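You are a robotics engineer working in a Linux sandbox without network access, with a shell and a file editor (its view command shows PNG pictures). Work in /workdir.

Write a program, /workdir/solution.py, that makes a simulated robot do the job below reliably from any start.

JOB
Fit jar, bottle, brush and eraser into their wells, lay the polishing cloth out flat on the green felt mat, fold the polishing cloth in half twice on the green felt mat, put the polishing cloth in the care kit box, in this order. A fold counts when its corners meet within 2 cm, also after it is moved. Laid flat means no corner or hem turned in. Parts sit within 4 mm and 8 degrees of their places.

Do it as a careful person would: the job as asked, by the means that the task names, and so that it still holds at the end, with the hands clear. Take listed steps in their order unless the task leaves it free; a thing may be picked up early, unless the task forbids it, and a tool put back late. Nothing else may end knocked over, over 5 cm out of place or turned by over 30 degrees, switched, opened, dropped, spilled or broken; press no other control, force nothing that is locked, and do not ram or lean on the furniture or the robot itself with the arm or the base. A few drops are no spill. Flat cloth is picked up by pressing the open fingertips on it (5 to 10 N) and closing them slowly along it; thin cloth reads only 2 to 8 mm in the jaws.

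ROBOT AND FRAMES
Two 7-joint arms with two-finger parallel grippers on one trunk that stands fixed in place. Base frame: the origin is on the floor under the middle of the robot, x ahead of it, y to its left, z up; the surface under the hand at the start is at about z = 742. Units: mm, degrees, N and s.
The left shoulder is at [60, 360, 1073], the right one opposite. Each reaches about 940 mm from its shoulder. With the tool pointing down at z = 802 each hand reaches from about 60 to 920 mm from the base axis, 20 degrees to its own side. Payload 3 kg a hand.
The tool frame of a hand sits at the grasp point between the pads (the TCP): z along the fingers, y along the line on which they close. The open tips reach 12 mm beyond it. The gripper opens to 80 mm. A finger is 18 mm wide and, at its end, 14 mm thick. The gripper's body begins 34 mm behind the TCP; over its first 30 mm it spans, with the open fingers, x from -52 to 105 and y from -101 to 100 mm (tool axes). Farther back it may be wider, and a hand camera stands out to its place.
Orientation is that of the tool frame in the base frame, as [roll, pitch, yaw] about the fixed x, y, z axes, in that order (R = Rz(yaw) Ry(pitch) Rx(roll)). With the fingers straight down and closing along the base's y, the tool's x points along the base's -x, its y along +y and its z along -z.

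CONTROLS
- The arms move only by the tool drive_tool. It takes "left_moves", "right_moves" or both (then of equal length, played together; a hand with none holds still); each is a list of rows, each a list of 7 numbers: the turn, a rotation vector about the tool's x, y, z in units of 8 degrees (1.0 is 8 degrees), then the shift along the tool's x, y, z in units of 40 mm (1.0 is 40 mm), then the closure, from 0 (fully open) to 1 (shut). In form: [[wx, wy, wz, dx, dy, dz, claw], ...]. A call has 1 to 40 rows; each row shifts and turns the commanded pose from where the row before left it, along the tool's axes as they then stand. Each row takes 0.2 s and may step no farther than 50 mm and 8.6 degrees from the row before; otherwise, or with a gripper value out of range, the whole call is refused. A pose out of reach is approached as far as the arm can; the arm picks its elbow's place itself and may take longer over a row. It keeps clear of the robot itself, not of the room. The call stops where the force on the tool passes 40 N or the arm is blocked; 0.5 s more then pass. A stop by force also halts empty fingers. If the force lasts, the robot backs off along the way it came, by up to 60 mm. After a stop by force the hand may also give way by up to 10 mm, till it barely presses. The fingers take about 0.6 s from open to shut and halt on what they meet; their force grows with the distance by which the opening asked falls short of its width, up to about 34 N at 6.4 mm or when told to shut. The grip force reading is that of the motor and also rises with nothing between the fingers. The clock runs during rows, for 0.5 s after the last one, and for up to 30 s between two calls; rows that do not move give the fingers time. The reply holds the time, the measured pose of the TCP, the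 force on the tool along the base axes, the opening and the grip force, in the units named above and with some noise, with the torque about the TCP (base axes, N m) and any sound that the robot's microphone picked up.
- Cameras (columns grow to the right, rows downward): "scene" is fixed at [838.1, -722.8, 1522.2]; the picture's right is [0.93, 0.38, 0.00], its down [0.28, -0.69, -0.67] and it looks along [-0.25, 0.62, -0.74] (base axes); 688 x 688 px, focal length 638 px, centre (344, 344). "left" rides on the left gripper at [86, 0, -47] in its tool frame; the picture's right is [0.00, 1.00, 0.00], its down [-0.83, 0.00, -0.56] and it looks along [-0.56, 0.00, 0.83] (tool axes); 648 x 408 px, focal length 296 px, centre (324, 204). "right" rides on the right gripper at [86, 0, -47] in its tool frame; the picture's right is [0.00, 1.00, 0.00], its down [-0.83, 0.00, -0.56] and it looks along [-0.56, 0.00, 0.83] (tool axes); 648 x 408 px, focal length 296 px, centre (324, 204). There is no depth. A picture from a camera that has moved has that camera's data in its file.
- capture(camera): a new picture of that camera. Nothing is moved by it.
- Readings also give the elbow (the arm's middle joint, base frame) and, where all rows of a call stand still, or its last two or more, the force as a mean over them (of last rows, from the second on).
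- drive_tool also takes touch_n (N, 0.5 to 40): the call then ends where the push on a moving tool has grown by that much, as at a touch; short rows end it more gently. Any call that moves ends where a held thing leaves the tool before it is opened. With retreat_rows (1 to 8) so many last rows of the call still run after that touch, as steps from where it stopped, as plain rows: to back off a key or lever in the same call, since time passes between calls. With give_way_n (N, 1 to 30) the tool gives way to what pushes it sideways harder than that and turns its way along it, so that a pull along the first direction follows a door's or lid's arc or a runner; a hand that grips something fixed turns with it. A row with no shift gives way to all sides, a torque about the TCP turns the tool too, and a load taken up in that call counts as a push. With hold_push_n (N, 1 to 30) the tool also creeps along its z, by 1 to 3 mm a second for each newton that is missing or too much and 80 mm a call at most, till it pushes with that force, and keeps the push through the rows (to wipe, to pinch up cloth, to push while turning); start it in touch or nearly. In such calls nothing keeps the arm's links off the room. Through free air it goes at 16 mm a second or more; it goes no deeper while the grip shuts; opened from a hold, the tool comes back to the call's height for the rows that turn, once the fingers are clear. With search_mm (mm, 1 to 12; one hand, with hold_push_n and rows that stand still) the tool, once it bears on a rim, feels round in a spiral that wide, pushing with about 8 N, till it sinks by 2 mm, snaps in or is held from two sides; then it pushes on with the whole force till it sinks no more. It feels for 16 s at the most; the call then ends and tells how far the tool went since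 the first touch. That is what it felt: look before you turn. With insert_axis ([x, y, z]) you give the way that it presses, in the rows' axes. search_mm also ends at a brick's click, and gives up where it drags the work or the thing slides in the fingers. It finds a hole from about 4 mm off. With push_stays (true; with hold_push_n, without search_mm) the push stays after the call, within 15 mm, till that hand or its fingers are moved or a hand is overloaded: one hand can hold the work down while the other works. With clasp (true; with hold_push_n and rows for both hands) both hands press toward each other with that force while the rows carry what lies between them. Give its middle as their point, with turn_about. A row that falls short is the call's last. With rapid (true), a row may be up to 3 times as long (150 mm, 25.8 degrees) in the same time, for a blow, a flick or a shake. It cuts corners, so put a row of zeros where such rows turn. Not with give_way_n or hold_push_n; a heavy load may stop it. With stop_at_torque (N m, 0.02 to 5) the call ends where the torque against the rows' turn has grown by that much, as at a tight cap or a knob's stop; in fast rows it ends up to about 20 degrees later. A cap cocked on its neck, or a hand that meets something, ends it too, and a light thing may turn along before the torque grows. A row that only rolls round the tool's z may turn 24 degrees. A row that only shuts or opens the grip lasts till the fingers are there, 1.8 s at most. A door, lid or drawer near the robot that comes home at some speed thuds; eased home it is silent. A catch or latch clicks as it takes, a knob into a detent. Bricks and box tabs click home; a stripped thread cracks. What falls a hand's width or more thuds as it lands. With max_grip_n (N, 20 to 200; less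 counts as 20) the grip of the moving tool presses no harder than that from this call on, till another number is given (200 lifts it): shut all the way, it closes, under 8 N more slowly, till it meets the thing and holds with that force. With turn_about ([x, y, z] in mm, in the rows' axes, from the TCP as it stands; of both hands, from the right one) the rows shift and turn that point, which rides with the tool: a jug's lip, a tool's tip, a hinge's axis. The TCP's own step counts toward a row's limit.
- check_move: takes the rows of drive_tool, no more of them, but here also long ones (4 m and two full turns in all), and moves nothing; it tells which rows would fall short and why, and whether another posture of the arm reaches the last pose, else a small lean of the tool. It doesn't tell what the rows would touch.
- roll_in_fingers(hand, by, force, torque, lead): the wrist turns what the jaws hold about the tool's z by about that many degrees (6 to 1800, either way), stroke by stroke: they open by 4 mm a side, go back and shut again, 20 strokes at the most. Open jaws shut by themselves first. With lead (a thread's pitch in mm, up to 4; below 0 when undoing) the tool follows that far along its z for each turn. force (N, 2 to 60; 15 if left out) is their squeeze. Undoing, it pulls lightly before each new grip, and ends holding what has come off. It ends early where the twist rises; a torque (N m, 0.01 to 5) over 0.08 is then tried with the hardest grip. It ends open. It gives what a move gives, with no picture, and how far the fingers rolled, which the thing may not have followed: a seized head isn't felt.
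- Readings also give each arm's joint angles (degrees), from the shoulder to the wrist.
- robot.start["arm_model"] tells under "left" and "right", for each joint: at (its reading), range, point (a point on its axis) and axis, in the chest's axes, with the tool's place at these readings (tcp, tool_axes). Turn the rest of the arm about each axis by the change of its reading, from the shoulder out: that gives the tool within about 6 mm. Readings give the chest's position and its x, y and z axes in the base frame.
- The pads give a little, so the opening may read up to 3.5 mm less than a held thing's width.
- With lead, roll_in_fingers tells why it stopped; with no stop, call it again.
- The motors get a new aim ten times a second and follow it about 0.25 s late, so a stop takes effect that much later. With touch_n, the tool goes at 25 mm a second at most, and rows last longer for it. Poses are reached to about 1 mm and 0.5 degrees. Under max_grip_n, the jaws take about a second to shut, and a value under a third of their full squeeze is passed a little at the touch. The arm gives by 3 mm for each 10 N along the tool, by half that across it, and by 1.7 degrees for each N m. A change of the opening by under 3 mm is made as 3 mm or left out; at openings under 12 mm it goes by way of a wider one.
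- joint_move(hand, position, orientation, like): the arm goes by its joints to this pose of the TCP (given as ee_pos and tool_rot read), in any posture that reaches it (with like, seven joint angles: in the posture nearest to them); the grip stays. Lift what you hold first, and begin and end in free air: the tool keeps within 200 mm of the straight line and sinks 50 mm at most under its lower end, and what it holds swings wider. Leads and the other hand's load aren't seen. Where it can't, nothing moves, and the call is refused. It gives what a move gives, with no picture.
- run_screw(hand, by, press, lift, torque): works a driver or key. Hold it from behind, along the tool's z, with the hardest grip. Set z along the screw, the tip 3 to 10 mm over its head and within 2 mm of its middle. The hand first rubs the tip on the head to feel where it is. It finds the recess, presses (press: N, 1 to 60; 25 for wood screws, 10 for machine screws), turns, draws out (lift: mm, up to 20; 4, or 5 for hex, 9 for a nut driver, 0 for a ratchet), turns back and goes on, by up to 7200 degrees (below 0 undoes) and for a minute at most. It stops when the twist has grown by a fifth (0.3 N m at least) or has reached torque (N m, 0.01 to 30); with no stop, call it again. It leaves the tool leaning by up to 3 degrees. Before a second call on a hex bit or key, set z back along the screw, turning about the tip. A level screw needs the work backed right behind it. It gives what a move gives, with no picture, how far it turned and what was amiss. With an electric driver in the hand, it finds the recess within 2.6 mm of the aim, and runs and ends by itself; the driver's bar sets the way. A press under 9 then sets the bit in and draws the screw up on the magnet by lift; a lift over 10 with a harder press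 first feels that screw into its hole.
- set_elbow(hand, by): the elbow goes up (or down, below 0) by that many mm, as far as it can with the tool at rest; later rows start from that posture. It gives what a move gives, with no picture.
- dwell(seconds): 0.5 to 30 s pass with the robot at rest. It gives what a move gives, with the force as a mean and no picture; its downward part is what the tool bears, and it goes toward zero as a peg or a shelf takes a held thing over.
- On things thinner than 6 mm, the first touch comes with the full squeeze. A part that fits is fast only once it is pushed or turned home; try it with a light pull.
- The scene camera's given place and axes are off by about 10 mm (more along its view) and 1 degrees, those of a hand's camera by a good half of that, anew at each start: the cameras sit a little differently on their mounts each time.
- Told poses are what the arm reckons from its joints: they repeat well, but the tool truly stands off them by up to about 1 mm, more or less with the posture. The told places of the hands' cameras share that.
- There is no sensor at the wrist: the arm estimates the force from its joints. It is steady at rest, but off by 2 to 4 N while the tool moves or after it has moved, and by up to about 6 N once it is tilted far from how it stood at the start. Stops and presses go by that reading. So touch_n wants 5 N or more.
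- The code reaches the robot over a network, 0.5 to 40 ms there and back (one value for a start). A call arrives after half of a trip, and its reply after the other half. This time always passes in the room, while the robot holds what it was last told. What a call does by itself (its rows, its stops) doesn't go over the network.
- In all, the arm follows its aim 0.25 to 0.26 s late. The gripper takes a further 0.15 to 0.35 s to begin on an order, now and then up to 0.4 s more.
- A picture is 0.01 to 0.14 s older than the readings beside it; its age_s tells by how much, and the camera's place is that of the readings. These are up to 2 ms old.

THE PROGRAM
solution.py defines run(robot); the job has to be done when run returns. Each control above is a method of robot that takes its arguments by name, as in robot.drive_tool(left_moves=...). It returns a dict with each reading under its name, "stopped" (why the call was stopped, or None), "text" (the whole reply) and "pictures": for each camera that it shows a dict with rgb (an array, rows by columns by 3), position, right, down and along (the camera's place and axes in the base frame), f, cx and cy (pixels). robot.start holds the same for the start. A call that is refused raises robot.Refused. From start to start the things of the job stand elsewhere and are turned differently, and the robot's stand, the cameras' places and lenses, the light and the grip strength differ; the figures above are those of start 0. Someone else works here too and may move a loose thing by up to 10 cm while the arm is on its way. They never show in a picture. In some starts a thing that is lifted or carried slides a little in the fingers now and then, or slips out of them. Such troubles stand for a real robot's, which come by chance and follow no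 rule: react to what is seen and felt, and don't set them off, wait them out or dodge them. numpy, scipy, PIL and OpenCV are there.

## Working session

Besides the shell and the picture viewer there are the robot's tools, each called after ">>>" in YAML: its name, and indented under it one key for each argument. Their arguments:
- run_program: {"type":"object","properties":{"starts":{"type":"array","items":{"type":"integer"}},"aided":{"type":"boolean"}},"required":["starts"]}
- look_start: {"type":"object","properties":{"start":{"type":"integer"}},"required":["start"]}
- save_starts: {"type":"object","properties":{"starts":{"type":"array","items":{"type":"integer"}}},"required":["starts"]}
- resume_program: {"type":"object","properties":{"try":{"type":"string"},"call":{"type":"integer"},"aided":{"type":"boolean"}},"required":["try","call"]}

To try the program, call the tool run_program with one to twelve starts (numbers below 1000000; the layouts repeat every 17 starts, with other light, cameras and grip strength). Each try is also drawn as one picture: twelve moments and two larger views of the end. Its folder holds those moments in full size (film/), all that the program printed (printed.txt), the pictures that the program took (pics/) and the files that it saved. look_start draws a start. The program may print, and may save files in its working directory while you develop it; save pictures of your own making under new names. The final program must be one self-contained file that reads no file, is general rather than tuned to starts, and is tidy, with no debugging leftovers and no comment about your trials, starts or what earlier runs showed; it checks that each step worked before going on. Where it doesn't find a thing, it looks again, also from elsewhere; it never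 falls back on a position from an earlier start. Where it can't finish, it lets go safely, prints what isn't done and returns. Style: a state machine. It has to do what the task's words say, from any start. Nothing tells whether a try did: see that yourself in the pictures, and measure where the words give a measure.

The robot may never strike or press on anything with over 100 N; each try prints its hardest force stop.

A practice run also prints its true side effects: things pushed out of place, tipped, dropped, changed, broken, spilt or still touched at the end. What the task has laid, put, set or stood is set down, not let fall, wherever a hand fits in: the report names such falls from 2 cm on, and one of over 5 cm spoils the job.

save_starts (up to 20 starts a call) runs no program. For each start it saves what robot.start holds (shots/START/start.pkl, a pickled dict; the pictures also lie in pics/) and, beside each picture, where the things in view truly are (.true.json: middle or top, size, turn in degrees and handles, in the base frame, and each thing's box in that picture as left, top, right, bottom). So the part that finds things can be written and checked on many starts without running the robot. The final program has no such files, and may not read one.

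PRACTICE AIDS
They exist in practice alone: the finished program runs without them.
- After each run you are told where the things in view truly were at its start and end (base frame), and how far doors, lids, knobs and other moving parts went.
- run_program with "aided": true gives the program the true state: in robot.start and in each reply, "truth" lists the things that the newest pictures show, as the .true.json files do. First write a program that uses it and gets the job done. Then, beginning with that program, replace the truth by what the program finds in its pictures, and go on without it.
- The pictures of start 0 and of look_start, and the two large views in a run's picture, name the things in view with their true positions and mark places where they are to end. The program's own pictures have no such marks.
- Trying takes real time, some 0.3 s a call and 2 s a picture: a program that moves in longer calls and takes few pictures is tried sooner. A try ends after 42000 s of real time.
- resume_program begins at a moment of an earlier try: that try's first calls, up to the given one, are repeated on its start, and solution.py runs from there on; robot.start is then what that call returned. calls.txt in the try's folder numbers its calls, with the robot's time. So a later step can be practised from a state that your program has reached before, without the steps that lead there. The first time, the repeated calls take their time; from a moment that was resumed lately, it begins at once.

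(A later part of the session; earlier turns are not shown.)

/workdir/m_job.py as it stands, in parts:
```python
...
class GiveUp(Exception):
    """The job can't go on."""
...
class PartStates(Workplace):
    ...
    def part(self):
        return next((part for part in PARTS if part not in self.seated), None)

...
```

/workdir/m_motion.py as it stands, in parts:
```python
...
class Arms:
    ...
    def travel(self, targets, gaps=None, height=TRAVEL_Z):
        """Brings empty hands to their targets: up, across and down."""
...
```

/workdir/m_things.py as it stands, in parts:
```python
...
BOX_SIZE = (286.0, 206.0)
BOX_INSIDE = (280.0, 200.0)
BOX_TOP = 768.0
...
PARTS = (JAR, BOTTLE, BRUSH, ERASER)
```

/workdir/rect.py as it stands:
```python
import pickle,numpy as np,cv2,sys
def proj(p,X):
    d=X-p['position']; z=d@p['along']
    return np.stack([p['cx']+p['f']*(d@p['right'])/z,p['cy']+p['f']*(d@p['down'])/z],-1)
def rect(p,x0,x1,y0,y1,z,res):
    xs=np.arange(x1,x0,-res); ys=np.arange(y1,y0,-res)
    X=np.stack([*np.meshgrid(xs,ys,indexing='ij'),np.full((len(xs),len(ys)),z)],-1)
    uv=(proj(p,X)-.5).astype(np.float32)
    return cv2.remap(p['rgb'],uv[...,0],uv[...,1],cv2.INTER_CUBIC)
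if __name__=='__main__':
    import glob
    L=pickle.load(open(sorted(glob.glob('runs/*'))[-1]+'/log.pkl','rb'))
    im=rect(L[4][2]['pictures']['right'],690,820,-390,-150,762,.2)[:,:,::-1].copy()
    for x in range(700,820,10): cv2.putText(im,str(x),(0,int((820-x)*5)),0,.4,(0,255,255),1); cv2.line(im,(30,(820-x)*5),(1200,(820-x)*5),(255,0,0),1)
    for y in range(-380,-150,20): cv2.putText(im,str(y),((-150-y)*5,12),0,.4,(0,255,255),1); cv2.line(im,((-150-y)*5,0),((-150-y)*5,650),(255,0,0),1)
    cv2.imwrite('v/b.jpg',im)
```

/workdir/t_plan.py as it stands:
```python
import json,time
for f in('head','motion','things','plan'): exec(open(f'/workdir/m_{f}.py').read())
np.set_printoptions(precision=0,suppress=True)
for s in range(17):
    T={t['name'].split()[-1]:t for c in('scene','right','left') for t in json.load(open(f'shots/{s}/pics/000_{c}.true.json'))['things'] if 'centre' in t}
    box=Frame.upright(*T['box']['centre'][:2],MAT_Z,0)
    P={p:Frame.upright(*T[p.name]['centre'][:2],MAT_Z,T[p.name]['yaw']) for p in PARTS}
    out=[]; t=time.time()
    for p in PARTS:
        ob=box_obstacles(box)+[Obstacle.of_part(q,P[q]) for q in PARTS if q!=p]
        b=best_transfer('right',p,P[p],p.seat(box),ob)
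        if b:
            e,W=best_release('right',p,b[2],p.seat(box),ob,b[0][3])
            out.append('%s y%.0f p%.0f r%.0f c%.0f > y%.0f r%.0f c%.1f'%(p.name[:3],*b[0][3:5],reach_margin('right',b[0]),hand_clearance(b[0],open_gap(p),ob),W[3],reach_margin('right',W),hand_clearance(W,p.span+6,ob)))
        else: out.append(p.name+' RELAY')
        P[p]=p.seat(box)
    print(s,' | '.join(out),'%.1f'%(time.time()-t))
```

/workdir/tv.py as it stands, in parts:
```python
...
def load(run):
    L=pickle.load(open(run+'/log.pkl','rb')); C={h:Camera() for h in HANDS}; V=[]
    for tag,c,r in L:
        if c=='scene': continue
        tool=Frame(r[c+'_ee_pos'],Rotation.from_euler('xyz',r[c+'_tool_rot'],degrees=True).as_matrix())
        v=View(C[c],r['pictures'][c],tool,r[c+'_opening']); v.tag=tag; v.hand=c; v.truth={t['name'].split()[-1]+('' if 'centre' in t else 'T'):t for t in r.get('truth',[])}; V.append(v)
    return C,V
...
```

```bash
cd /workdir && cat m_job.py m_main.py
```

```text
# ---------------------------------------------------------------------------
# The job
# ---------------------------------------------------------------------------

PARK = {"left": vec(430, 420, 1000, 0, 0, 0), "right": vec(430, -440, 1000, 0, 0, 0)}
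OTHER = {"left": "right", "right": "left"}
SURE = 0.55
PART_GRIP_N = 30


class GiveUp(Exception):
    """The job can't go on."""


@dataclass
class Hold:
    """A part in a hand: grip is the tool's frame in the part's, goal is where the part is going."""
    hand: str
    part: Part
    grip: Frame
    goal: Frame
    into_well: bool
    release: np.ndarray = None
    first_look: Frame = None


class Workplace:
    """The robot with what it knows about the table."""

    def __init__(self, robot):
        self.robot = robot
        self.arms = Arms(robot)
        self.cameras = {hand: Camera() for hand in HANDS}
        self.mat = self.box = None
        self.places = {}
        self.seated = []

    def view(self, hand, picture):
        return View(self.cameras[hand], picture, Frame.of_tool(self.arms.pose(hand)), self.arms.opening(hand))

    def look(self, hand):
        return self.view(hand, self.robot.capture(camera=hand)["pictures"][hand])

    def bring(self, hand, pose, gap=FULL_OPENING, height=TRAVEL_Z):
        """Moves one empty hand to pose, with the other one out of its way."""
        other = OTHER[hand]
        if np.linalg.norm(self.arms.aim[other][:3] - PARK[other][:3]) > 10:
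            self.arms.travel({other: PARK[other]}, {other: FULL_OPENING})
        self.arms.travel({hand: pose}, {hand: gap}, height)

    def look_at(self, target, height=1000, turn=0, hand=None):
        """A picture of target by the hand nearer to it, turned so far from pointing straight at it."""
        hand = hand or ("right" if target[1] < 40 else "left")
        yaw = bearing(target[:2] - SHOULDERS[hand][:2]) / 2 + (turn if hand == "right" else -turn)
        self.bring(hand, look_pose(hand, target[:2], height, yaw))
        return self.look(hand)

    def obstacles(self, but=None):
        return box_obstacles(self.box) + [Obstacle.of_part(part, place) for part, place in self.places.items()
                                          if part != but]

    def floor(self, points):
        """The points moved down or up onto whatever level lies under them."""
        local = self.box.inverse()(points)
        inside = np.all(np.abs(local[:, :2]) < np.array(BOX_SIZE) / 2, axis=1)
        level = np.where(local[:, 0] > TRAY_CENTRE[0] + TRAY_SIZE[0] / 2, INSERT_TOP, TRAY_FLOOR)
        return np.c_[points[:, :2], np.where(inside, level, MAT_Z)]

    def spot_part(self, part, views, spots):
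        """Looks for a standing part on spots and notes its place. Returns whether it was found."""
        spots = self.floor(spots)
        for other, place in self.places.items():
            if other != part:
                spots = spots[Obstacle.of_part(other, place).beside(spots) > 6]
        score, place = find_part(part, views, spots)
        if score < SURE:
            return False
        model = Model(place, part_outline(part), (5, 5, 0, 0, 0, 0 if part.round else 8))
        fit([model], views, (4, 2))
        self.places[part] = model.place
        return True

    def measure_box(self, views):
        """Fits the box anew; searches for it where it has been moved. Returns whether it was found."""
        for start in (lambda: self.box, lambda: find_box(views, self.mat)[1]):
            model = Model(start() or self.box, box_outline(self.seated), (5, 5, 0, 0, 0, 2), darker_inside=True)
            fit([model], views, (5, 2, 1))
            if model.support > 0.6:
                self.box = model.place
                self.places.update({part: part.seat(self.box) for part in self.seated})
                return True
        return False


class PartStates(Workplace):
    """The states that bring the parts into their wells. Each returns the next state."""

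    hold = None

    @property
    def part(self):
        return next((part for part in PARTS if part not in self.seated), None)

    def survey(self):
        """Finds mat, box and parts, and learns from them how the hand cameras sit."""
        views = {hand: [] for hand in HANDS}

        def look_from(**targets):
            self.arms.travel({hand: look_pose(hand, *target) for hand, target in targets.items()},
                             dict.fromkeys(HANDS, FULL_OPENING))
            for hand in HANDS:
                views[hand].append(self.look(hand))

        look_from(left=((590, 200), 1030, 0), right=((590, -220), 1030, 0))
        look_from(left=((760, 200), 1030, 0), right=((760, -220), 1030, 0))
        for hand in HANDS:
            self.cameras[hand].balance(views[hand])
        score, self.mat = find_mat(views["left"] + views["right"])
        if score < SURE:
            return self.survey
        mat = Model(self.mat, mat_outline, (30, 30, 0, 0, 0, 5), darker_inside=True)
        fit([mat], views["left"] + views["right"], (25, 12, 6), self.cameras.values())
        score, self.box = find_box(views["right"], mat.place)
        if score < SURE:
            return self.survey
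        wells, far_end = self.box((90, 0, 0))[:2], mat.place((-40, 290, 0))[:2]
        look_from(left=(far_end, 960, -90), right=(wells, 900, 0))
        look_from(left=(far_end, 930, -20), right=(wells, 890, 80))
        look_from(left=(far_end, 960, 50), right=(wells, 900, 155))
        everything = views["left"] + views["right"]
        fit([mat], everything, (12, 6), self.cameras.values())
        box = Model(find_box(views["right"], mat.place)[1], box_outline(()), (15, 15, 0, 0, 0, 5), darker_inside=True)
        fit([mat, box], everything, (6, 4, 2, 1, 1), self.cameras.values())
        if min(mat.support, box.support) < 0.6:
            return self.survey
        self.mat, self.box = mat.place, box.place
        for part in PARTS:
            self.spot_part(part, views["left"][:3] + views["right"][:2], self.mat(part_area()))
        return self.choose_part

    def choose_part(self):
        if self.part is None:
            return self.study_cloth
        missing = [part for part in PARTS if part not in self.places]
        return self.search_part if missing else self.take_part

    def search_part(self):
        """Looks from one place after another for the parts whose places are not known."""
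        for offset, turn in (((-60, -80), 0), ((-60, 160), 0), ((-40, -300), 0), ((80, -80), 70), ((80, 160), 70),
                             ((-200, 0), 0), ((40, -300), 90), ((-60, 330), 0)):
            view = self.look_at(self.mat((*offset, 0)), 1020, turn)
            if all([part in self.places or self.spot_part(part, [view], self.mat(part_area())) for part in PARTS]):
                return self.choose_part
        raise GiveUp("a part was not found")

    def plan_transfer(self, part):
        """The hand, grasp and goal for a part: its well if the right hand can do that, else a spot on the mat."""
        place, obstacles = self.places[part], self.obstacles(but=part)
        spots = self.mat(lattice(np.arange(-130, 0, 25), np.arange(-130, 150, 25), (0,)))
        spots = spots[spots[:, 1] < 40]
        room = np.min([obstacle.beside(spots) for obstacle in obstacles], axis=0)
        order = np.argsort(-np.minimum(room, 110) + np.linalg.norm(spots - place.origin, axis=1) / 20)
        seat = part.seat(self.box)
        options = [("right", seat)] + [(hand, Frame.upright(*spot, self.mat.yaw + 90 * (part is ERASER)))
                                       for spot in spots[order[:3]] for hand in HANDS]
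        for hand, goal in options:
            transfer = best_transfer(hand, part, place, goal, obstacles)
            if transfer:
                grasp, side, grip = transfer
                return Hold(hand, part, grip, goal, goal is seat), grasp, side
        raise GiveUp(f"no hand can take the {part.name}")

    def take_part(self):
        part, arms = self.part, self.arms
        hold, grasp, side = self.plan_transfer(part)
        hand = hold.hand
        self.bring(hand, at_height(grasp, TRAVEL_Z), open_gap(part))
        views = [self.look(hand)]
        if not self.still_there(part, views[0]):
            return self.choose_part
        arms.go(hand, raised(grasp, 35 if part is not BOTTLE else 48), step=30)
        views.append(self.look(hand))
        model = Model(side, part_outline(part), (5, 5, 0, 0, 0, 0 if part.round else 5))
        fit([model], views, (5, 2, 1))
        if model.support < 0.65:
            del self.places[part]
            return self.choose_part
        grasp = (model.place @ hold.grip).as_pose(grasp[3])
        arms.go(hand, raised(grasp, 25), step=25, rest=0)
        if arms.go(hand, grasp, step=5, touch_n=10):
            del self.places[part]
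            return self.choose_part
        arms.home_in(hand, grasp, tolerance=0.8, tries=3)
        arms.set_gap({hand: 0}, max_grip_n=PART_GRIP_N)
        miss = model.place.inverse()(arms.pose(hand)[:3]) - hold.grip.origin
        closing = hold.grip.axes[:, 1]
        hold.grip = Frame(hold.grip.origin + miss - closing * (miss @ closing), hold.grip.axes)
        self.hold = hold
        del self.places[part]
        if not self.holding():
            return self.lose_part
        hold.first_look = self.in_hand(self.look(hand), hold.grip.inverse())
        return self.carry_part

    def still_there(self, part, view):
        """Checks the loose parts in a close picture; False if the part to take or a neighbour has been moved."""
        unchanged = True
        for other, place in list(self.places.items()):
            corners = view.project(place(np.vstack([band.vertices[::12] for band in LOOKS[other]])))
            if other in self.seated or (other != part and not view.lookup(view.clear, corners).all()):
                continue
            if part_probes(other).agreement([view], place.origin[None], place.axes)[0] > (SURE if other == part else 0.25):
                continue
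            unchanged = False
            if not self.spot_part(other, [view], around(place.origin, 130, 5)):
                del self.places[other]
        return unchanged

    def holding(self):
        return -7 < self.arms.opening(self.hold.hand) - self.hold.part.span < 4

    def in_hand(self, view, start):
        """The held part's frame in the tool's, fitted from start on."""
        across = np.abs(self.hold.grip.axes[:, 1])
        model = Model(view.tool @ start, part_outline(self.hold.part), (*(0.4 + 2 * (1 - across)), *(1.5 * across)))
        fit([model], [view], (4, 2, 1))
        return view.tool.inverse() @ model.place

    def carry_part(self):
        hold, arms = self.hold, self.arms
        start, obstacles = arms.aim[hold.hand], self.obstacles()
        _, hold.release = best_release(hold.hand, hold.part, hold.grip, hold.goal, obstacles, start[3])
        hover = raised(hold.release, 4 + (INSERT_TOP - WELL_FLOOR) * hold.into_well)
        cargo = hold.grip.inverse()(LOOKS[hold.part][0].side(0, -2)[0])
        route = low_route(hold.hand, start, hover, cargo, obstacles)
        arms.go(hold.hand, *route[:-1:2], route[-1], hover, step=26, turn=6)
        if not self.holding():
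            return self.lose_part
        return self.insert_part if hold.into_well else self.stand_part

    def insert_part(self):
        """Lowers the part into its well; where it meets the rim, tries again a little to each side."""
        hold, arms = self.hold, self.arms
        hand, foot = hold.hand, hold.grip.inverse().origin
        self.in_hand(self.look(hand), hold.first_look)
        hover = raised(hold.release, INSERT_TOP - WELL_FLOOR + 3)
        offsets = [vec(0, 0)] * 2 + [heading(135 * k) * radius for radius in (1.1, 2.2) for k in range(8)]
        for offset in offsets:
            aim = hover + vec(*offset, 0, 0, 0, 0)
            arms.go(hand, aim)
            arms.home_in(hand, aim, foot)
            entry = arms.aim[hand]
            if not arms.go(hand, raised(entry, -8), step=2, rest=0, touch_n=6):
                arms.go(hand, raised(entry, hold.release[2] - hover[2] - 2), step=3, rest=0, touch_n=7)
            if not self.holding():
                return self.lose_part
            if arms.pose(hand)[2] < hold.release[2] + 3:
                self.let_go()
                return self.check_seat
        raise GiveUp(f"the {hold.part.name} does not go into its well")

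    def stand_part(self):
        hold = self.hold
        self.arms.go(hold.hand, raised(hold.release, -3), step=2, rest=0, touch_n=6)
        self.let_go()
        self.spot_part(hold.part, [self.look(hold.hand)], around(hold.goal.origin, 40, 4))
        return self.choose_part

    def let_go(self):
        hand = self.hold.hand
        self.arms.set_gap({hand: self.arms.opening(hand) + 8})
        self.arms.go(hand, at_height(self.arms.aim[hand], TRAVEL_Z), step=25)
        self.hold = None

    def lose_part(self):
        """The fingers are empty: looks for the part around them."""
        hand, part = self.hold.hand, self.hold.part
        here = self.arms.pose(hand)[:3]
        self.hold = None
        self.spot_part(part, [self.look_at(here, 980, hand=hand)], around(here, 200, 5))
        return self.choose_part

    def check_seat(self):
        part = self.part
        view = self.look("right")
        model = Model(part.seat(self.box), part_outline(part), (1, 1, 6, 0, 0, 0))
        fit([model], [view], (5, 2, 1))
        if model.support > 0.6 and model.place.origin[2] < WELL_FLOOR + 3:
            self.seated.append(part)
            self.places[part] = part.seat(self.box)
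            self.measure_box([view])
        return self.choose_part


def part_area():
    return lattice(np.arange(-300, 240, 5), np.arange(-450, 450, 5), (0,))
class Job(PartStates):
    """Runs the states one after another, each a limited number of times."""

    VISITS = 14

    def study_cloth(self):
        return None

    def run(self):
        state, visits = self.survey, Counter()
        try:
            while state:
                visits[state.__name__, self.part] += 1
                if visits[state.__name__, self.part] > self.VISITS:
                    raise GiveUp(f"{state.__name__} does not succeed")
                state = state()
        except (GiveUp, self.robot.Refused) as reason:
            print("Stopped:", reason)
        self.arms.travel(PARK, dict.fromkeys(HANDS, FULL_OPENING))


def run(robot):
    Job(robot).run()
```

```bash
cd /workdir && cat dev.py tv.py vw.py; cat solution.py | head -80
```

```text
import pickle,time
for _f in('head','motion','things','plan'): exec(open(f'/workdir/m_{_f}.py').read())
class Spy:
    def __init__(s,robot,quiet=False):
        s.r=robot; s.start=robot.start; s.Refused=robot.Refused; s.log=[]; s.n=0; s.truth=robot.start.get('truth'); s.last=robot.start; s.quiet=quiet; s.tag=''
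        s.f=open('trace.txt','w')
        for c in robot.start.get('pictures',{}): s.log.append(('start',c,dict(robot.start)))
    def __getattr__(s,name):
        def f(**k):
            t=time.time(); r=getattr(s.r,name)(**k); s.n+=1
            if 'truth' in r: s.truth=r['truth']
            if 'clock' in r:
                s.last=r
                hs=[h for h in HANDS if h+'_moves' in k or k.get('hand')==h]
                line='#%d t=%.1f real %.0f n=%d %s %s'%(s.n,r['clock'],time.time()-t,len(k.get('left_moves') or k.get('right_moves') or []),{a:b for a,b in k.items() if 'moves' not in a} or '',r['stopped'] or '')
                for h in hs: line+=' | %s %s %s F%s T%s o%.1f g%.0f'%(h[0],r[h+'_ee_pos'],r[h+'_tool_rot'],r[h+'_force'],r[h+'_torque'],r[h+'_opening'],r[h+'_grip_force'])
                extra=[l for l in r['text'].split('\n') if not l.startswith(('left','right','clock','chest','stopped')) or ' hand' in l[:12]]
                print(line,*extra,file=s.f,flush=True)
            if name=='capture':
                s.log.append((s.tag,k['camera'],{**s.last,**r})); print('#%d pic %d %s %s'%(s.n,len(s.log)-1,k['camera'],s.tag),file=s.f,flush=True)
            return r
        return f
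    def snap(s,cam,tag=''):
        s.tag=tag; return s.capture(camera=cam)
    def thing(s,name):
        return next((t for t in s.truth if name in t['name'] and 'centre' in t),None)
    def cloth(s,tag='',cam='scene'):
        s.snap(cam,tag); t=s.thing('cloth')
        print(tag,'#%d'%s.n,t and (np.array(t['own_corners']).astype(int).tolist(),t['top_z'],t['lies_open'],{k:v for k,v in t.items() if k not in('name','centre','corners','top_z','own_corners','lies_open','box')}))
        return t and np.array(t['own_corners'])
    def save(s): pickle.dump(s.log,open('log.pkl','wb'))
def pinch(a,poses,gap=28,force=7,grip=200,low=760,high=820,still=3,rows=3):
    if high: a.move({h:[at_height(p,high),at_height(p,790)] for h,p in poses.items()},gaps={h:gap for h in poses},step=45,rest=0)
    a.move({h:[at_height(p,low+abs(p[4])*.1)] for h,p in poses.items()},step=15,rest=0)
    g=[gap]*still+list(np.linspace(gap,0,rows+1)[1:])
    a.play({h:[a.aim[h]]*len(g) for h in poses},{h:g for h in poses},hold_push_n=force,max_grip_n=grip)
    print('pinch',{h:(a.opening(h),a.pose(h)[2].round(1).item()) for h in poses})
def over(a,r,tag,xy=(700,50)):
    a.move({'left':[vec(xy[0]-20,xy[1],1050,0,-22,0)]},gaps={'left':80}); return r.cloth(tag,'left')
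def press(a,poses,gap=80,force=5,high=820):
    a.move({h:[at_height(p,high),at_height(p,780)] for h,p in poses.items()},gaps={h:gap for h in poses},rest=0)
    a.move({h:[at_height(p,759+abs(p[4])*.08)] for h,p in poses.items()},step=12,rest=0)
    a.play({h:[a.aim[h]]*3 for h in poses},hold_push_n=force)
def slide(a,poses,force=5,step=25):
    a.move({h:[at_height(p,a.aim[h][2])] for h,p in poses.items()},step=step,turn=5,rest=0,hold_push_n=force)
def lift(a,*hs,by=60): a.move({h:[raised(a.aim[h],by)] for h in hs},step=30,rest=0)
def sides(C): return [round(float(np.linalg.norm(C[i]-C[(i+1)%4])),1) for i in range(4)]
def spread(C): return [round(float(np.linalg.norm(C[i]-C[j])),1) for i,j in((0,1),(1,2),(2,3),(3,0),(0,2),(1,3))]
def gather(a,h,P,shift,gap=44,force=10,rows=10,low=760,grip=200):
    """P: pose at touch; shift: xy travel of the TCP while closing"""
    a.go(h,at_height(P,800),gap=gap,rest=0)
    a.go(h,at_height(P,low),step=15,rest=0)
    a.play({h:[a.aim[h]]*4},hold_push_n=force)
    P=at_height(P,a.aim[h][2])
    a.play({h:list(np.linspace(P,P+vec(*shift,0,0,0,0),rows+1)[1:])},{h:np.linspace(gap,0,rows+1)[1:]},hold_push_n=force,max_grip_n=grip)
    a.set_gap({h:0}); print('gather',a.opening(h),a.pose(h).round(1))
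def sync(a,*hs):
    for h in hs: a.aim[h]=a.pose(h)
def gather2(a,poses,gap=80,force=12,rows=12,low=761,grip=200):
    a.move({h:[at_height(p,low+abs(p[4])*.08)] for h,p in poses.items()},step=15,rest=0,gaps={h:gap for h in poses})
    a.play({h:[a.aim[h]]*4 for h in poses},hold_push_n=force)
    for _ in range(4):
        g=max(a.opening(h) for h in poses); n=max(1,round(rows*g/gap))
        if not a.play({h:[a.aim[h]]*(n+1) for h in poses},{h:[*np.linspace(min(a.opening(h),80),0,n+1)[1:],0] for h in poses},hold_push_n=force,max_grip_n=grip): break
    print('gather',{h:(a.opening(h),a.pose(h).round(1).tolist()) for h in poses})
def gather2(a,poses,gap=80,force=12,rows=8,low=761,end=16):
    a.move({h:[at_height(p,low+abs(p[4])*.08)] for h,p in poses.items()},step=15,rest=0,gaps={h:gap for h in poses})
    a.play({h:[a.aim[h]]*4 for h in poses},hold_push_n=force)
    for _ in range(4):
        g=max(a.opening(h) for h in poses); n=round(rows*(g-end)/(gap-end))
        if n<1 or not a.play({h:[a.aim[h]]*n for h in poses},{h:np.linspace(min(a.opening(h),80),end,n+1)[1:] for h in poses},hold_push_n=force): break
    for _ in range(3):
        a.play({h:[a.aim[h]]*2 for h in poses},{h:0 for h in poses},hold_push_n=force)
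        if min(a.reading[h+'_grip_force'] for h in poses)>28: break
    print('gather',{h:(a.opening(h),a.reading[h+'_grip_force'],a.pose(h).round(1).tolist()) for h in poses})
def gather3(a,r,poses,gap=80,force=16,stages=((60,3),(40,3),(16,3)),low=761):
    a.move({h:[at_height(p,low+abs(p[4])*.08)] for h,p in poses.items()},step=15,rest=1,gaps={h:gap for h in poses})
    a.play({h:[a.aim[h]]*5 for h in poses},hold_push_n=force)
    for g,n in stages:
        a.set_gap({h:g for h in poses},rows=n)
        if r: r.cloth(str(g))
    a.set_gap({h:0 for h in poses})
    print('gather',{h:(a.opening(h),a.reading[h+'_grip_force'],a.pose(h).round(1).tolist()) for h in poses})
def scoop(a,r,edges,inward,gap=56,outside=8,force=8,tilt=(2.2,5),rows=6,end=14,low=761,bias={'left':-.3,'right':.2}):
    """edges: pose at the edge for each hand; inward: xy unit vector into the cloth"""
    def pose(h,g,z):
        e=edges[h]; side=np.sign(heading(e[3]+90)@inward); t=np.interp(g,[end,gap],tilt[::-1])
        return vec(*(e[:2]+inward*(gap-outside-g/2)),z,e[3],e[4],side*t+bias[h]*abs(heading(e[3])[1]))
    a.move({h:[pose(h,gap,790)] for h in edges},gaps={h:gap for h in edges},step=25)
    a.move({h:[pose(h,gap,low+abs(edges[h][4])*.08)] for h in edges},step=15)
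    a.play({h:[a.aim[h]]*4 for h in edges},hold_push_n=force)
    if r: [r.snap(h,'pressed') for h in edges]
    for _ in range(4):
        g=max(a.opening(h) for h in edges); n=round(rows*(g-end)/(gap-end))
        G=np.linspace(g,end,n+1)[1:]
        if n<1 or not a.play({h:[pose(h,x,a.aim[h][2]) for x in G] for h in edges},{h:G for h in edges},hold_push_n=force): break
    if r: [r.cloth('nearly',h) for h in edges]
    a.play({h:[a.aim[h]]*2 for h in edges},{h:0 for h in edges},hold_push_n=force)
    print('scoop',{h:(a.opening(h),a.reading[h+'_grip_force'],a.pose(h).round(1).tolist()) for h in edges})
def scoop(a,r,edges,inward,inside=44,outside=10,force=7,tilt=3,rows=5,end=16,low=761,bias={'left':-.3,'right':.2}):
    gap=inside+outside
    def pose(h,z):
        e=edges[h]; side=np.sign(heading(e[3]+90)@inward)
        return vec(*(e[:2]+inward*(inside-gap/2)),z,e[3],e[4],side*tilt+bias[h]*abs(heading(e[3])[1]))
    a.move({h:[pose(h,790)] for h in edges},gaps={h:gap for h in edges},step=25)
    a.move({h:[pose(h,low+abs(edges[h][4])*.08)] for h in edges},step=15)
    a.play({h:[a.aim[h]]*4 for h in edges},hold_push_n=force)
    if r: [r.snap(h,'pressed') for h in edges]
    if rows: a.set_gap({h:end for h in edges},rows=rows)
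    if r: [r.cloth('nearly',h) for h in edges]
    a.set_gap({h:0 for h in edges})
    print('scoop',{h:(a.opening(h),a.reading[h+'_grip_force'],a.pose(h).round(1).tolist()) for h in edges})
def scoop(a,r,edges,inward,inside=30,outside=10,force=4,tilt=3,low=761,ease=0):
    gap=inside+outside
    def pose(h,z):
        e=edges[h]; side=np.sign(heading(e[3]+90)@inward)
        return vec(*(e[:2]+inward*(inside-gap/2)),z,e[3],e[4],side*tilt)
    a.move({h:[pose(h,790)] for h in edges},gaps={h:gap for h in edges},step=25)
    a.move({h:[pose(h,low+abs(edges[h][4])*.08)] for h in edges},step=15)
    a.play({h:[a.aim[h]]*5 for h in edges},hold_push_n=force)
    a.move({h:[raised(a.aim[h],.3*force+ease)] for h in edges})
    if r: [r.snap(h,'pressed') for h in edges]
    a.set_gap({h:0 for h in edges})
    if max(a.opening(h) for h in edges)>9: a.set_gap({h:0 for h in edges})
    print('scoop',{h:(a.opening(h),a.reading[h+'_grip_force'],a.pose(h).round(1).tolist()) for h in edges})
def bear(a,poses,force,ref=758.5):
    """position-controlled press; returns the commanded poses"""
    a.move({h:[at_height(p,ref+3)] for h,p in poses.items()},step=15,rest=1)
    a.move({h:[at_height(p,ref-.25*force)] for h,p in poses.items()},step=3,rest=1)
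    Q={h:at_height(p,a.pose(h)[2]-.3*force) for h,p in poses.items()}
    a.move({h:[Q[h]] for h in Q},rest=1)
    return Q
def gather4(a,r,Q,stages=((60,4),(40,4),(16,5)),shut=True):
    for g,n in stages:
        for _ in range(4):
            g0=max(a.opening(h) for h in Q)
            if g0<g+3: break
            m=max(1,round((g0-g)/5))
            if not a.play({h:[Q[h]]*m for h in Q},{h:np.linspace(min(a.opening(h),80),g,m+1)[1:] for h in Q}): break
            for h in Q: a.gap[h]=a.opening(h)
            a.move({h:[Q[h]] for h in Q},rest=1)
        if r: r.cloth(str(g),'left')
    if shut: a.play({h:[Q[h]] for h in Q},{h:0 for h in Q})
    print('gather',{h:(a.opening(h),a.reading[h+'_grip_force'],a.pose(h).round(1).tolist()) for h in Q})
def bear(a,poses,force,ref=758.5,gap=None):
    a.move({h:[at_height(p,ref+3)] for h,p in poses.items()},step=15,rest=1,gaps=gap and {h:gap for h in poses})
    Q={h:at_height(p,ref-.55*force) for h,p in poses.items()}
    a.move({h:[Q[h]] for h in Q},step=3,rest=1)
    return Q
def gather5(a,r,Q,gaps=(72,64,56,48,40,32,24,16,0),looks=(56,40,24,16)):
    for g in gaps:
        if a.play({h:[Q[h]] for h in Q},{h:g for h in Q}):
            a.move({h:[Q[h]] for h in Q},rest=1)
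        if r and g in looks: r.cloth(str(g),'left')
    print('gather',{h:(a.opening(h),a.reading[h+'_grip_force'],a.pose(h).round(1).tolist()) for h in Q})
def close_in(a,Q,g,rate=5,shift=None):
    """closes to g under pressure; Q: commanded poses; shift: xy travel over the stroke"""
    g1=max(a.opening(h) for h in Q); shift=shift or {}
    at=lambda h,x: Q[h]+vec(*(shift.get(h,vec(0,0))*(g1-x)/(g1-g)),0,0,0,0)
    for _ in range(6):
        g0=max(a.opening(h) for h in Q)
        if g0<g+3: break
        m=max(1,round((g0-g)/rate)); G=np.linspace(g0,g,m+1)[1:]
        if not a.play({h:[at(h,x) for x in G] for h in Q},{h:G for h in Q}): break
        for h in Q: a.gap[h]=a.opening(h)
        a.move({h:[at(h,a.gap[h])] for h in Q},rest=1)
    for h in Q: Q[h]=a.aim[h].copy()
def shut_pressed(a,Q,grip=20,gap=0):
    for _ in range(3):
        if not a.play({h:[Q[h]] for h in Q},{h:gap for h in Q},max_grip_n=grip): break
        for h in Q: a.gap[h]=a.opening(h)
        a.move({h:[Q[h]] for h in Q},rest=1)
    for h in Q: a.gap[h]=gap
    print('shut',[(a.opening(h),a.reading[h+'_grip_force']) for h in Q])
import pickle,time,sys,glob
for f in('head','motion','things','plan','vision'): exec(open(f'/workdir/m_{f}.py').read())
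from vw import grid
np.set_printoptions(precision=2,suppress=True,linewidth=200)
def load(run):
    L=pickle.load(open(run+'/log.pkl','rb')); C={h:Camera() for h in HANDS}; V=[]
    for tag,c,r in L:
        if c=='scene': continue
        tool=Frame(r[c+'_ee_pos'],Rotation.from_euler('xyz',r[c+'_tool_rot'],degrees=True).as_matrix())
        v=View(C[c],r['pictures'][c],tool,r[c+'_opening']); v.tag=tag; v.hand=c; v.truth={t['name'].split()[-1]+('' if 'centre' in t else 'T'):t for t in r.get('truth',[])}; V.append(v)
    return C,V
def calibrate(C,V,show=False):
    S=[v for v in V if v.tag in('start','survey')]
    for h in HANDS: C[h].balance([v for v in S if v.hand==h])
    t=time.time(); sm,mat=find_mat(S); t1=time.time(); sb,box=find_box([v for v in S if v.hand=='right'],mat); t2=time.time()
    if show: print('coarse',sm,mat.origin,mat.yaw,sb,box.origin,box.yaw,t1-t,t2-t1)
    M=Model(mat,mat_outline,(30,30,0,0,0,5),True); B=Model(box,box_outline(()),(15,15,0,0,0,5),True)
    U=[v for v in V if v.tag in('start','survey','cal')]
    fit([M],U,(25,12,6),list(C.values()))
    sb,B.place=find_box([v for v in U if v.hand=='right'],M.place)
    if show: print('box2',sb,B.place.origin,B.place.yaw)
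    fit([M,B],U,(6,4,2,1,1),list(C.values()))
    for v in V: v.__dict__.pop('clear',None)
    if show:
        print('mat',M.place.origin,round(M.place.yaw,2),round(M.support,2),'box',B.place.origin,round(B.place.yaw,2),round(B.support,2),'t %.1f'%(time.time()-t2),V[1].truth['matT']['top'],)
        for h in HANDS: print(h,C[h].mount.origin,Rotation.from_matrix(C[h].mount.axes).as_rotvec(degrees=True),C[h].white)
    return M,B
def draw(v,models,scale=1):
    im=np.clip(v.colours*200,0,255).astype(np.uint8)[:,:,::-1].copy(); im[~v.clear]//=2
    im=cv2.resize(im,None,fx=scale,fy=scale,interpolation=cv2.INTER_CUBIC)
    for m in models:
        for u in (v.project(m.place(m.outline(v,m.place)[0]))+.5)*scale-.5:
            if abs(u).max()<5000: cv2.circle(im,tuple(u.round().astype(int)),1,(0,0,255),-1)
    return im
if __name__=='__main__':
    ims=[]
    for run in sorted(glob.glob('runs/052*')):
        print(run); C,V=load(run); M,B=calibrate(C,V,True)
        ims+=[draw(v,[M,B]) for v in V if v.tag=='cal'][:3]
    grid(ims,3,'v/a.jpg',.9)
import pickle,numpy as np,cv2,sys,glob
from rect import rect
def grid(ims,cols,out,scale=1,labels=None):
    h=max(i.shape[0] for i in ims); w=max(i.shape[1] for i in ims); T=[]
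    for k,i in enumerate(ims):
        c=np.zeros((h,w,3),np.uint8); c[:i.shape[0],:i.shape[1]]=i
        if scale!=1: c=cv2.resize(c,None,fx=scale,fy=scale,interpolation=cv2.INTER_AREA if scale<1 else cv2.INTER_CUBIC)
        if labels: cv2.putText(c,str(labels[k]),(5,14),0,.45,(0,255,255),1)
        T.append(c)
    while len(T)%cols: T.append(T[0]*0)
    cv2.imwrite(out,np.vstack([np.hstack(T[i:i+cols]) for i in range(0,len(T),cols)]))
def crop(p):
    from rect import proj
    if p['rgb'].shape[0]<600: return p['rgb']
    u=proj(p,np.array([[670,20,800.]]))[0]; x=int(np.clip(u[0]-270,0,688-540)); y=int(np.clip(u[1]-170,0,688-340))
    return cv2.resize(p['rgb'][y:y+340,x:x+540],(648,408),interpolation=cv2.INTER_CUBIC)
if __name__=='__main__':
    d=sys.argv[1]
    if d=='-': d=sorted(glob.glob('runs/*'))[-1]
    L=pickle.load(open(d+'/log.pkl','rb'))
    cols=int(sys.argv[2]); sc=float(sys.argv[3]); sel=sys.argv[4:]
    L=[(i,l) for i,l in enumerate(L) if (not sel and l[0]!='start') or l[1] in sel or str(i) in sel]
    grid([crop(l[2]['pictures'][l[1]])[:,:,::-1] for i,l in L],cols,'v/a.jpg',sc,[f'{i} {l[0]}' for i,l in L])
exec(open('/workdir/dev.py').read())
def run(robot):
    r=Spy(robot); a=Arms(r)
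    a.go('right',vec(900,-200,950,0,0,0)); print(a.pose('right').round(1),r.last['text'][-600:])
    a.go('right',vec(600,-200,950,0,0,0)); print(a.pose('right').round(1)); sync(a,'right')
    a.go('right',vec(600,-200,950,-140,0,0)); print(a.pose('right').round(1),r.last['text'][-400:])
    a.go('right',vec(600,-200,950,0,0,0)); print(a.pose('right').round(1)); sync(a,'right')
    a.go('right',vec(500,150,1000,0,0,0)); print(a.pose('right').round(1),r.last['text'][-400:])
    a.go('right',vec(600,-200,950,0,0,0)); print(a.pose('right').round(1))
    print({k:v for k,v in r.last.items() if k not in('text','truth','pictures')})
```

```bash
cd /workdir && sed -i 's/BOX_INSIDE = (280.0, 200.0)/BOX_INSIDE = (282.0, 200.4)/' m_things.py && cat > build.py <<'E'
"""python3 build.py [dev [resume_run_dir [state]]]"""
import sys,os
names=[n for n in('head','motion','things','plan','vision','fabric','job','cloth','main') if os.path.exists(f'/workdir/m_{n}.py')]
parts=[open(f'/workdir/m_{n}.py').read().strip('\n') for n in names]
src='\n\n\n'.join(parts)+'\n'
if len(sys.argv)>1:
    src+='\n\nRESUME=%r\nSTOP=%r\n'%(sys.argv[2:],os.environ.get('STOP',''))+open('/workdir/devjob.py').read()
open('/workdir/solution.py','w').write(src)
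compile(src,'solution.py','exec'); print(len(src.split('\n')),'lines')
E
cat > devjob.py <<'E'
import pickle,time,glob,os,traceback,io
np.set_printoptions(precision=1,suppress=True,linewidth=200)
class Spy:
    def __init__(s,robot):
        s.r=robot; s.start=robot.start; s.Refused=robot.Refused; s.log=[]; s.n=0; s.truth=robot.start.get('truth'); s.last=robot.start; s.tag=''
        s.f=open('trace.txt','w'); s.pic=open('log.pks','wb'); s.k=0; s.known={}
    def say(s,*a): print(*a,file=s.f,flush=True)
    def __getattr__(s,name):
        def f(**k):
            t=time.time(); r=getattr(s.r,name)(**k); s.n+=1
            if 'clock' in r:
                s.last=r
                hs=[h for h in HANDS if h+'_moves' in k or k.get('hand')==h]
                line='#%d t=%.1f real %.0f n=%d %s %s'%(s.n,r['clock'],time.time()-t,len(k.get('left_moves') or k.get('right_moves') or []),{a:b for a,b in k.items() if 'moves' not in a} or '',r['stopped'] or '')
                for h in hs: line+=' | %s %s %s F%s o%.1f g%.0f'%(h[0],r[h+'_ee_pos'],r[h+'_tool_rot'],r[h+'_force'],r[h+'_opening'],r[h+'_grip_force'])
                extra=[l for l in r['text'].split('\n') if not l.startswith(('left','right','clock','chest','stopped')) or ' hand' in l[:12]]
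                s.say(line,*extra)
            if name=='capture':
                d={**s.last,**r}; c=k['camera']; p=dict(d['pictures'][c]); p['rgb']=cv2.imencode('.png',p['rgb'],[cv2.IMWRITE_PNG_COMPRESSION,1])[1]; d['pictures']={c:p}
                pickle.dump((s.tag,c,d),s.pic); s.pic.flush(); s.say('#%d pic %d %s %s'%(s.n,s.k,c,s.tag)); s.k+=1
                for t in r.get('truth',[]):
                    n=t['name']; v=np.array(t.get('own_corners') or t.get('centre') or t.get('top')).round().astype(int).tolist()
                    v=(v,t.get('turn'),t.get('lies_open'),t.get('top_z'))
                    if s.known.get(n)!=v:
                        s.known[n]=v; s.say('     truth',n,*[x for x in v if x is not None])
            return r
        return f
class Pick(pickle.Pickler):
    def persistent_id(s,o):
        if isinstance(o,Spy): return 'spy'
        if isinstance(o,Part): return 'part:'+o.name
        if isinstance(o,type) and o.__name__ in globals() and globals()[o.__name__] is o: return 'class:'+o.__name__
def unpick(f,spy):
    u=pickle.Unpickler(f)
    u.persistent_load=lambda i: spy if i=='spy' else next(p for p in PARTS if p.name==i[5:]) if i[:5]=='part:' else globals()[i[6:]]
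    return u.load()
def note(*a): SPY.say('   >',*a)
def run(robot):
    global SPY
    SPY=spy=Spy(robot); job=Job(spy); name='survey'
    if RESUME:
        best=None
        for f in glob.glob('/workdir/runs/%s*/snap_*.pkl'%RESUME[0]):
            if abs(float(f.split('snap_')[1].split('_')[0])-robot.start['clock'])<0.06 and (best is None or f>best): 
                d=unpick(open(f,'rb'),spy)
                if np.allclose(d[1]['arms'].reading['right_ee_pos']+d[1]['arms'].reading['left_ee_pos'],robot.start['right_ee_pos']+robot.start['left_ee_pos'],atol=1): best=f; name,state=d
        job.__dict__.update(state); name=RESUME[1] if len(RESUME)>1 else name
    k=[0]
    def wrapped(n,fn):
        def w():
            spy.tag=n; k[0]+=1
            with open('snap_%.1f_%03d_%s.pkl'%(job.arms.reading['clock'],k[0],n),'wb') as f: Pick(f).dump((n,{a:b for a,b in job.__dict__.items() if not callable(b)}))
            spy.say('== %s %s (after call %d)'%(n,job.part.name if job.part else '',spy.n)); print(n,end=' ')
            if n in STOP.split(','): return None
            t=time.process_time(); nxt=fn(); spy.say('   cpu %.1f'%(time.process_time()-t)); return nxt
        w.__name__=n; return w
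    import inspect,re
    src=open('/workdir/solution.py').read()
    for n in set(re.findall(r'self\.(\w+)(?= if | else |$|,|\))',src,re.M))|{name}:
        fn=getattr(type(job),n,None)
        if inspect.isfunction(fn) and len(inspect.signature(fn).parameters)==1: setattr(job,n,wrapped(n,getattr(job,n)))
    job.survey_=getattr(job,name)
    try: job.run(job.survey_)
    except Exception: traceback.print_exc(); spy.say(traceback.format_exc())
E
cat > m_main.py <<'E'
class Job(PartStates):
    """Runs the states one after another, each a limited number of times."""

    VISITS = 14

    def study_cloth(self):
        return None

    def run(self, state):
        visits = Counter()
        try:
            while state:
                visits[state.__name__, self.part] += 1
                if visits[state.__name__, self.part] > self.VISITS:
                    raise GiveUp(f"{state.__name__} does not succeed")
                state = state()
        except (GiveUp, self.robot.Refused) as reason:
            print("Stopped:", reason)
        self.arms.travel(PARK, dict.fromkeys(HANDS, FULL_OPENING))


def run(robot):
    job = Job(robot)
    job.run(job.survey)
E
python3 build.py dev; time python3 t_plan.py 2>&1 | tail -30
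```

```text
1166 lines
0 jar RELAY | bot y16 p-0 r102 c24 > y15 r88 c7.0 | bru y16 p-0 r33 c21 > y90 r75 c3.0 | era y197 p-30 r83 c20 > y180 r36 c2.1 0.3
1 jar RELAY | bot y41 p-0 r53 c50 > y45 r88 c7.8 | bru y138 p-0 r53 c21 > y90 r75 c3.0 | era y203 p-30 r47 c20 > y180 r36 c2.1 0.3
2 jar y26 p-0 r137 c23 > y30 r89 c5.0 | bot y34 p10 r46 c49 > y30 r123 c7.2 | bru y92 p-0 r252 c21 > y90 r71 c3.0 | era y44 p-30 r59 c12 > y180 r16 c2.1 0.5
3 jar y40 p20 r6 c7 > y45 r123 c5.7 | bot y32 p-0 r175 c50 > y30 r88 c7.0 | bru y69 p-0 r34 c21 > y90 r75 c3.0 | era y44 p28 r145 c16 > y-0 r184 c1.8 0.3
4 jar y38 p-0 r130 c23 > y45 r89 c5.0 | bot y32 p20 r54 c46 > y30 r146 c7.7 | bru y113 p-0 r73 c21 > y90 r71 c3.0 | era y135 p-30 r179 c20 > y180 r16 c2.1 0.5
5 jar y40 p-0 r96 c23 > y45 r75 c5.0 | bot y20 p10 r33 c49 > y15 r120 c6.0 | bru y88 p-0 r258 c21 > y90 r75 c3.0 | era y97 p28 r45 c16 > y-0 r184 c1.8 0.5
6 jar y40 p-0 r94 c23 > y45 r89 c5.0 | bot y27 p-0 r173 c50 > y30 r95 c7.0 | bru y103 p-0 r40 c21 > y90 r71 c3.0 | era y47 p-30 r141 c20 > y180 r16 c2.1 0.5
7 jar y43 p-0 r147 c23 > y45 r89 c5.0 | bot y20 p-0 r137 c50 > y15 r95 c7.0 | bru y101 p-0 r222 c21 > y90 r71 c3.0 | era y54 p28 r73 c16 > y-0 r181 c1.8 0.5
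8 jar y59 p10 r70 c22 > y60 r47 c5.0 | bot y34 p-0 r30 c50 > y30 r38 c7.0 | bru y120 p-0 r133 c21 > y90 r26 c3.0 | era y166 p-30 r55 c20 > y180 r36 c2.1 0.5
9 jar y39 p-0 r194 c23 > y45 r92 c5.0 | bot y17 p-0 r183 c50 > y15 r93 c7.0 | bru y68 p-0 r287 c21 > y90 r64 c3.0 | era y57 p28 r99 c16 > y-0 r174 c1.8 0.5
10 jar y-5 p-0 r63 c19 > y-0 r84 c5.0 | bot y12 p-0 r166 c24 > y15 r93 c7.0 | bru y94 p-0 r223 c21 > y90 r75 c3.0 | era y105 p-30 r144 c20 > y180 r26 c2.1 0.5
11 jar y12 p-0 r32 c13 > y15 r75 c5.0 | bot y34 p-0 r94 c20 > y30 r88 c7.0 | bru y146 p-0 r49 c21 > y90 r75 c3.0 | era y106 p-30 r39 c20 > y180 r36 c2.1 0.5
12 jar y33 p-0 r70 c23 > y30 r89 c5.0 | bot y24 p-0 r221 c24 > y30 r95 c7.0 | bru y-20 p-0 r123 c21 > y90 r71 c3.0 | era y95 p-30 r177 c20 > y180 r16 c2.1 0.5
13 jar y35 p10 r44 c22 > y45 r60 c5.2 | bot y19 p10 r47 c30 > y15 r75 c6.0 | bru y1 p-0 r99 c21 > y90 r25 c3.0 | era y38 p28 r134 c16 > y-0 r136 c1.8 0.5
14 jar y29 p-0 r68 c23 > y30 r92 c5.0 | bot y32 p-0 r153 c50 > y30 r93 c7.0 | bru y117 p-0 r208 c21 > y90 r64 c3.0 | era y194 p-30 r36 c20 > y180 r7 c2.1 0.5
15 jar y24 p-0 r69 c23 > y30 r75 c5.0 | bot y39 p-0 r114 c38 > y45 r88 c7.8 | bru y-5 p-0 r131 c21 > y90 r75 c3.0 | era y93 p28 r54 c16 > y-0 r184 c1.8 0.5
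16 jar y21 p-0 r210 c16 > y15 r89 c5.0 | bot y29 p-0 r186 c50 > y30 r95 c7.0 | bru y97 p10 r29 c16 > y90 r65 c3.0 | era y45 p28 r143 c16 > y-0 r181 c1.8 0.5
real	0m8.877s
user	0m8.873s
sys	0m0.088s
```

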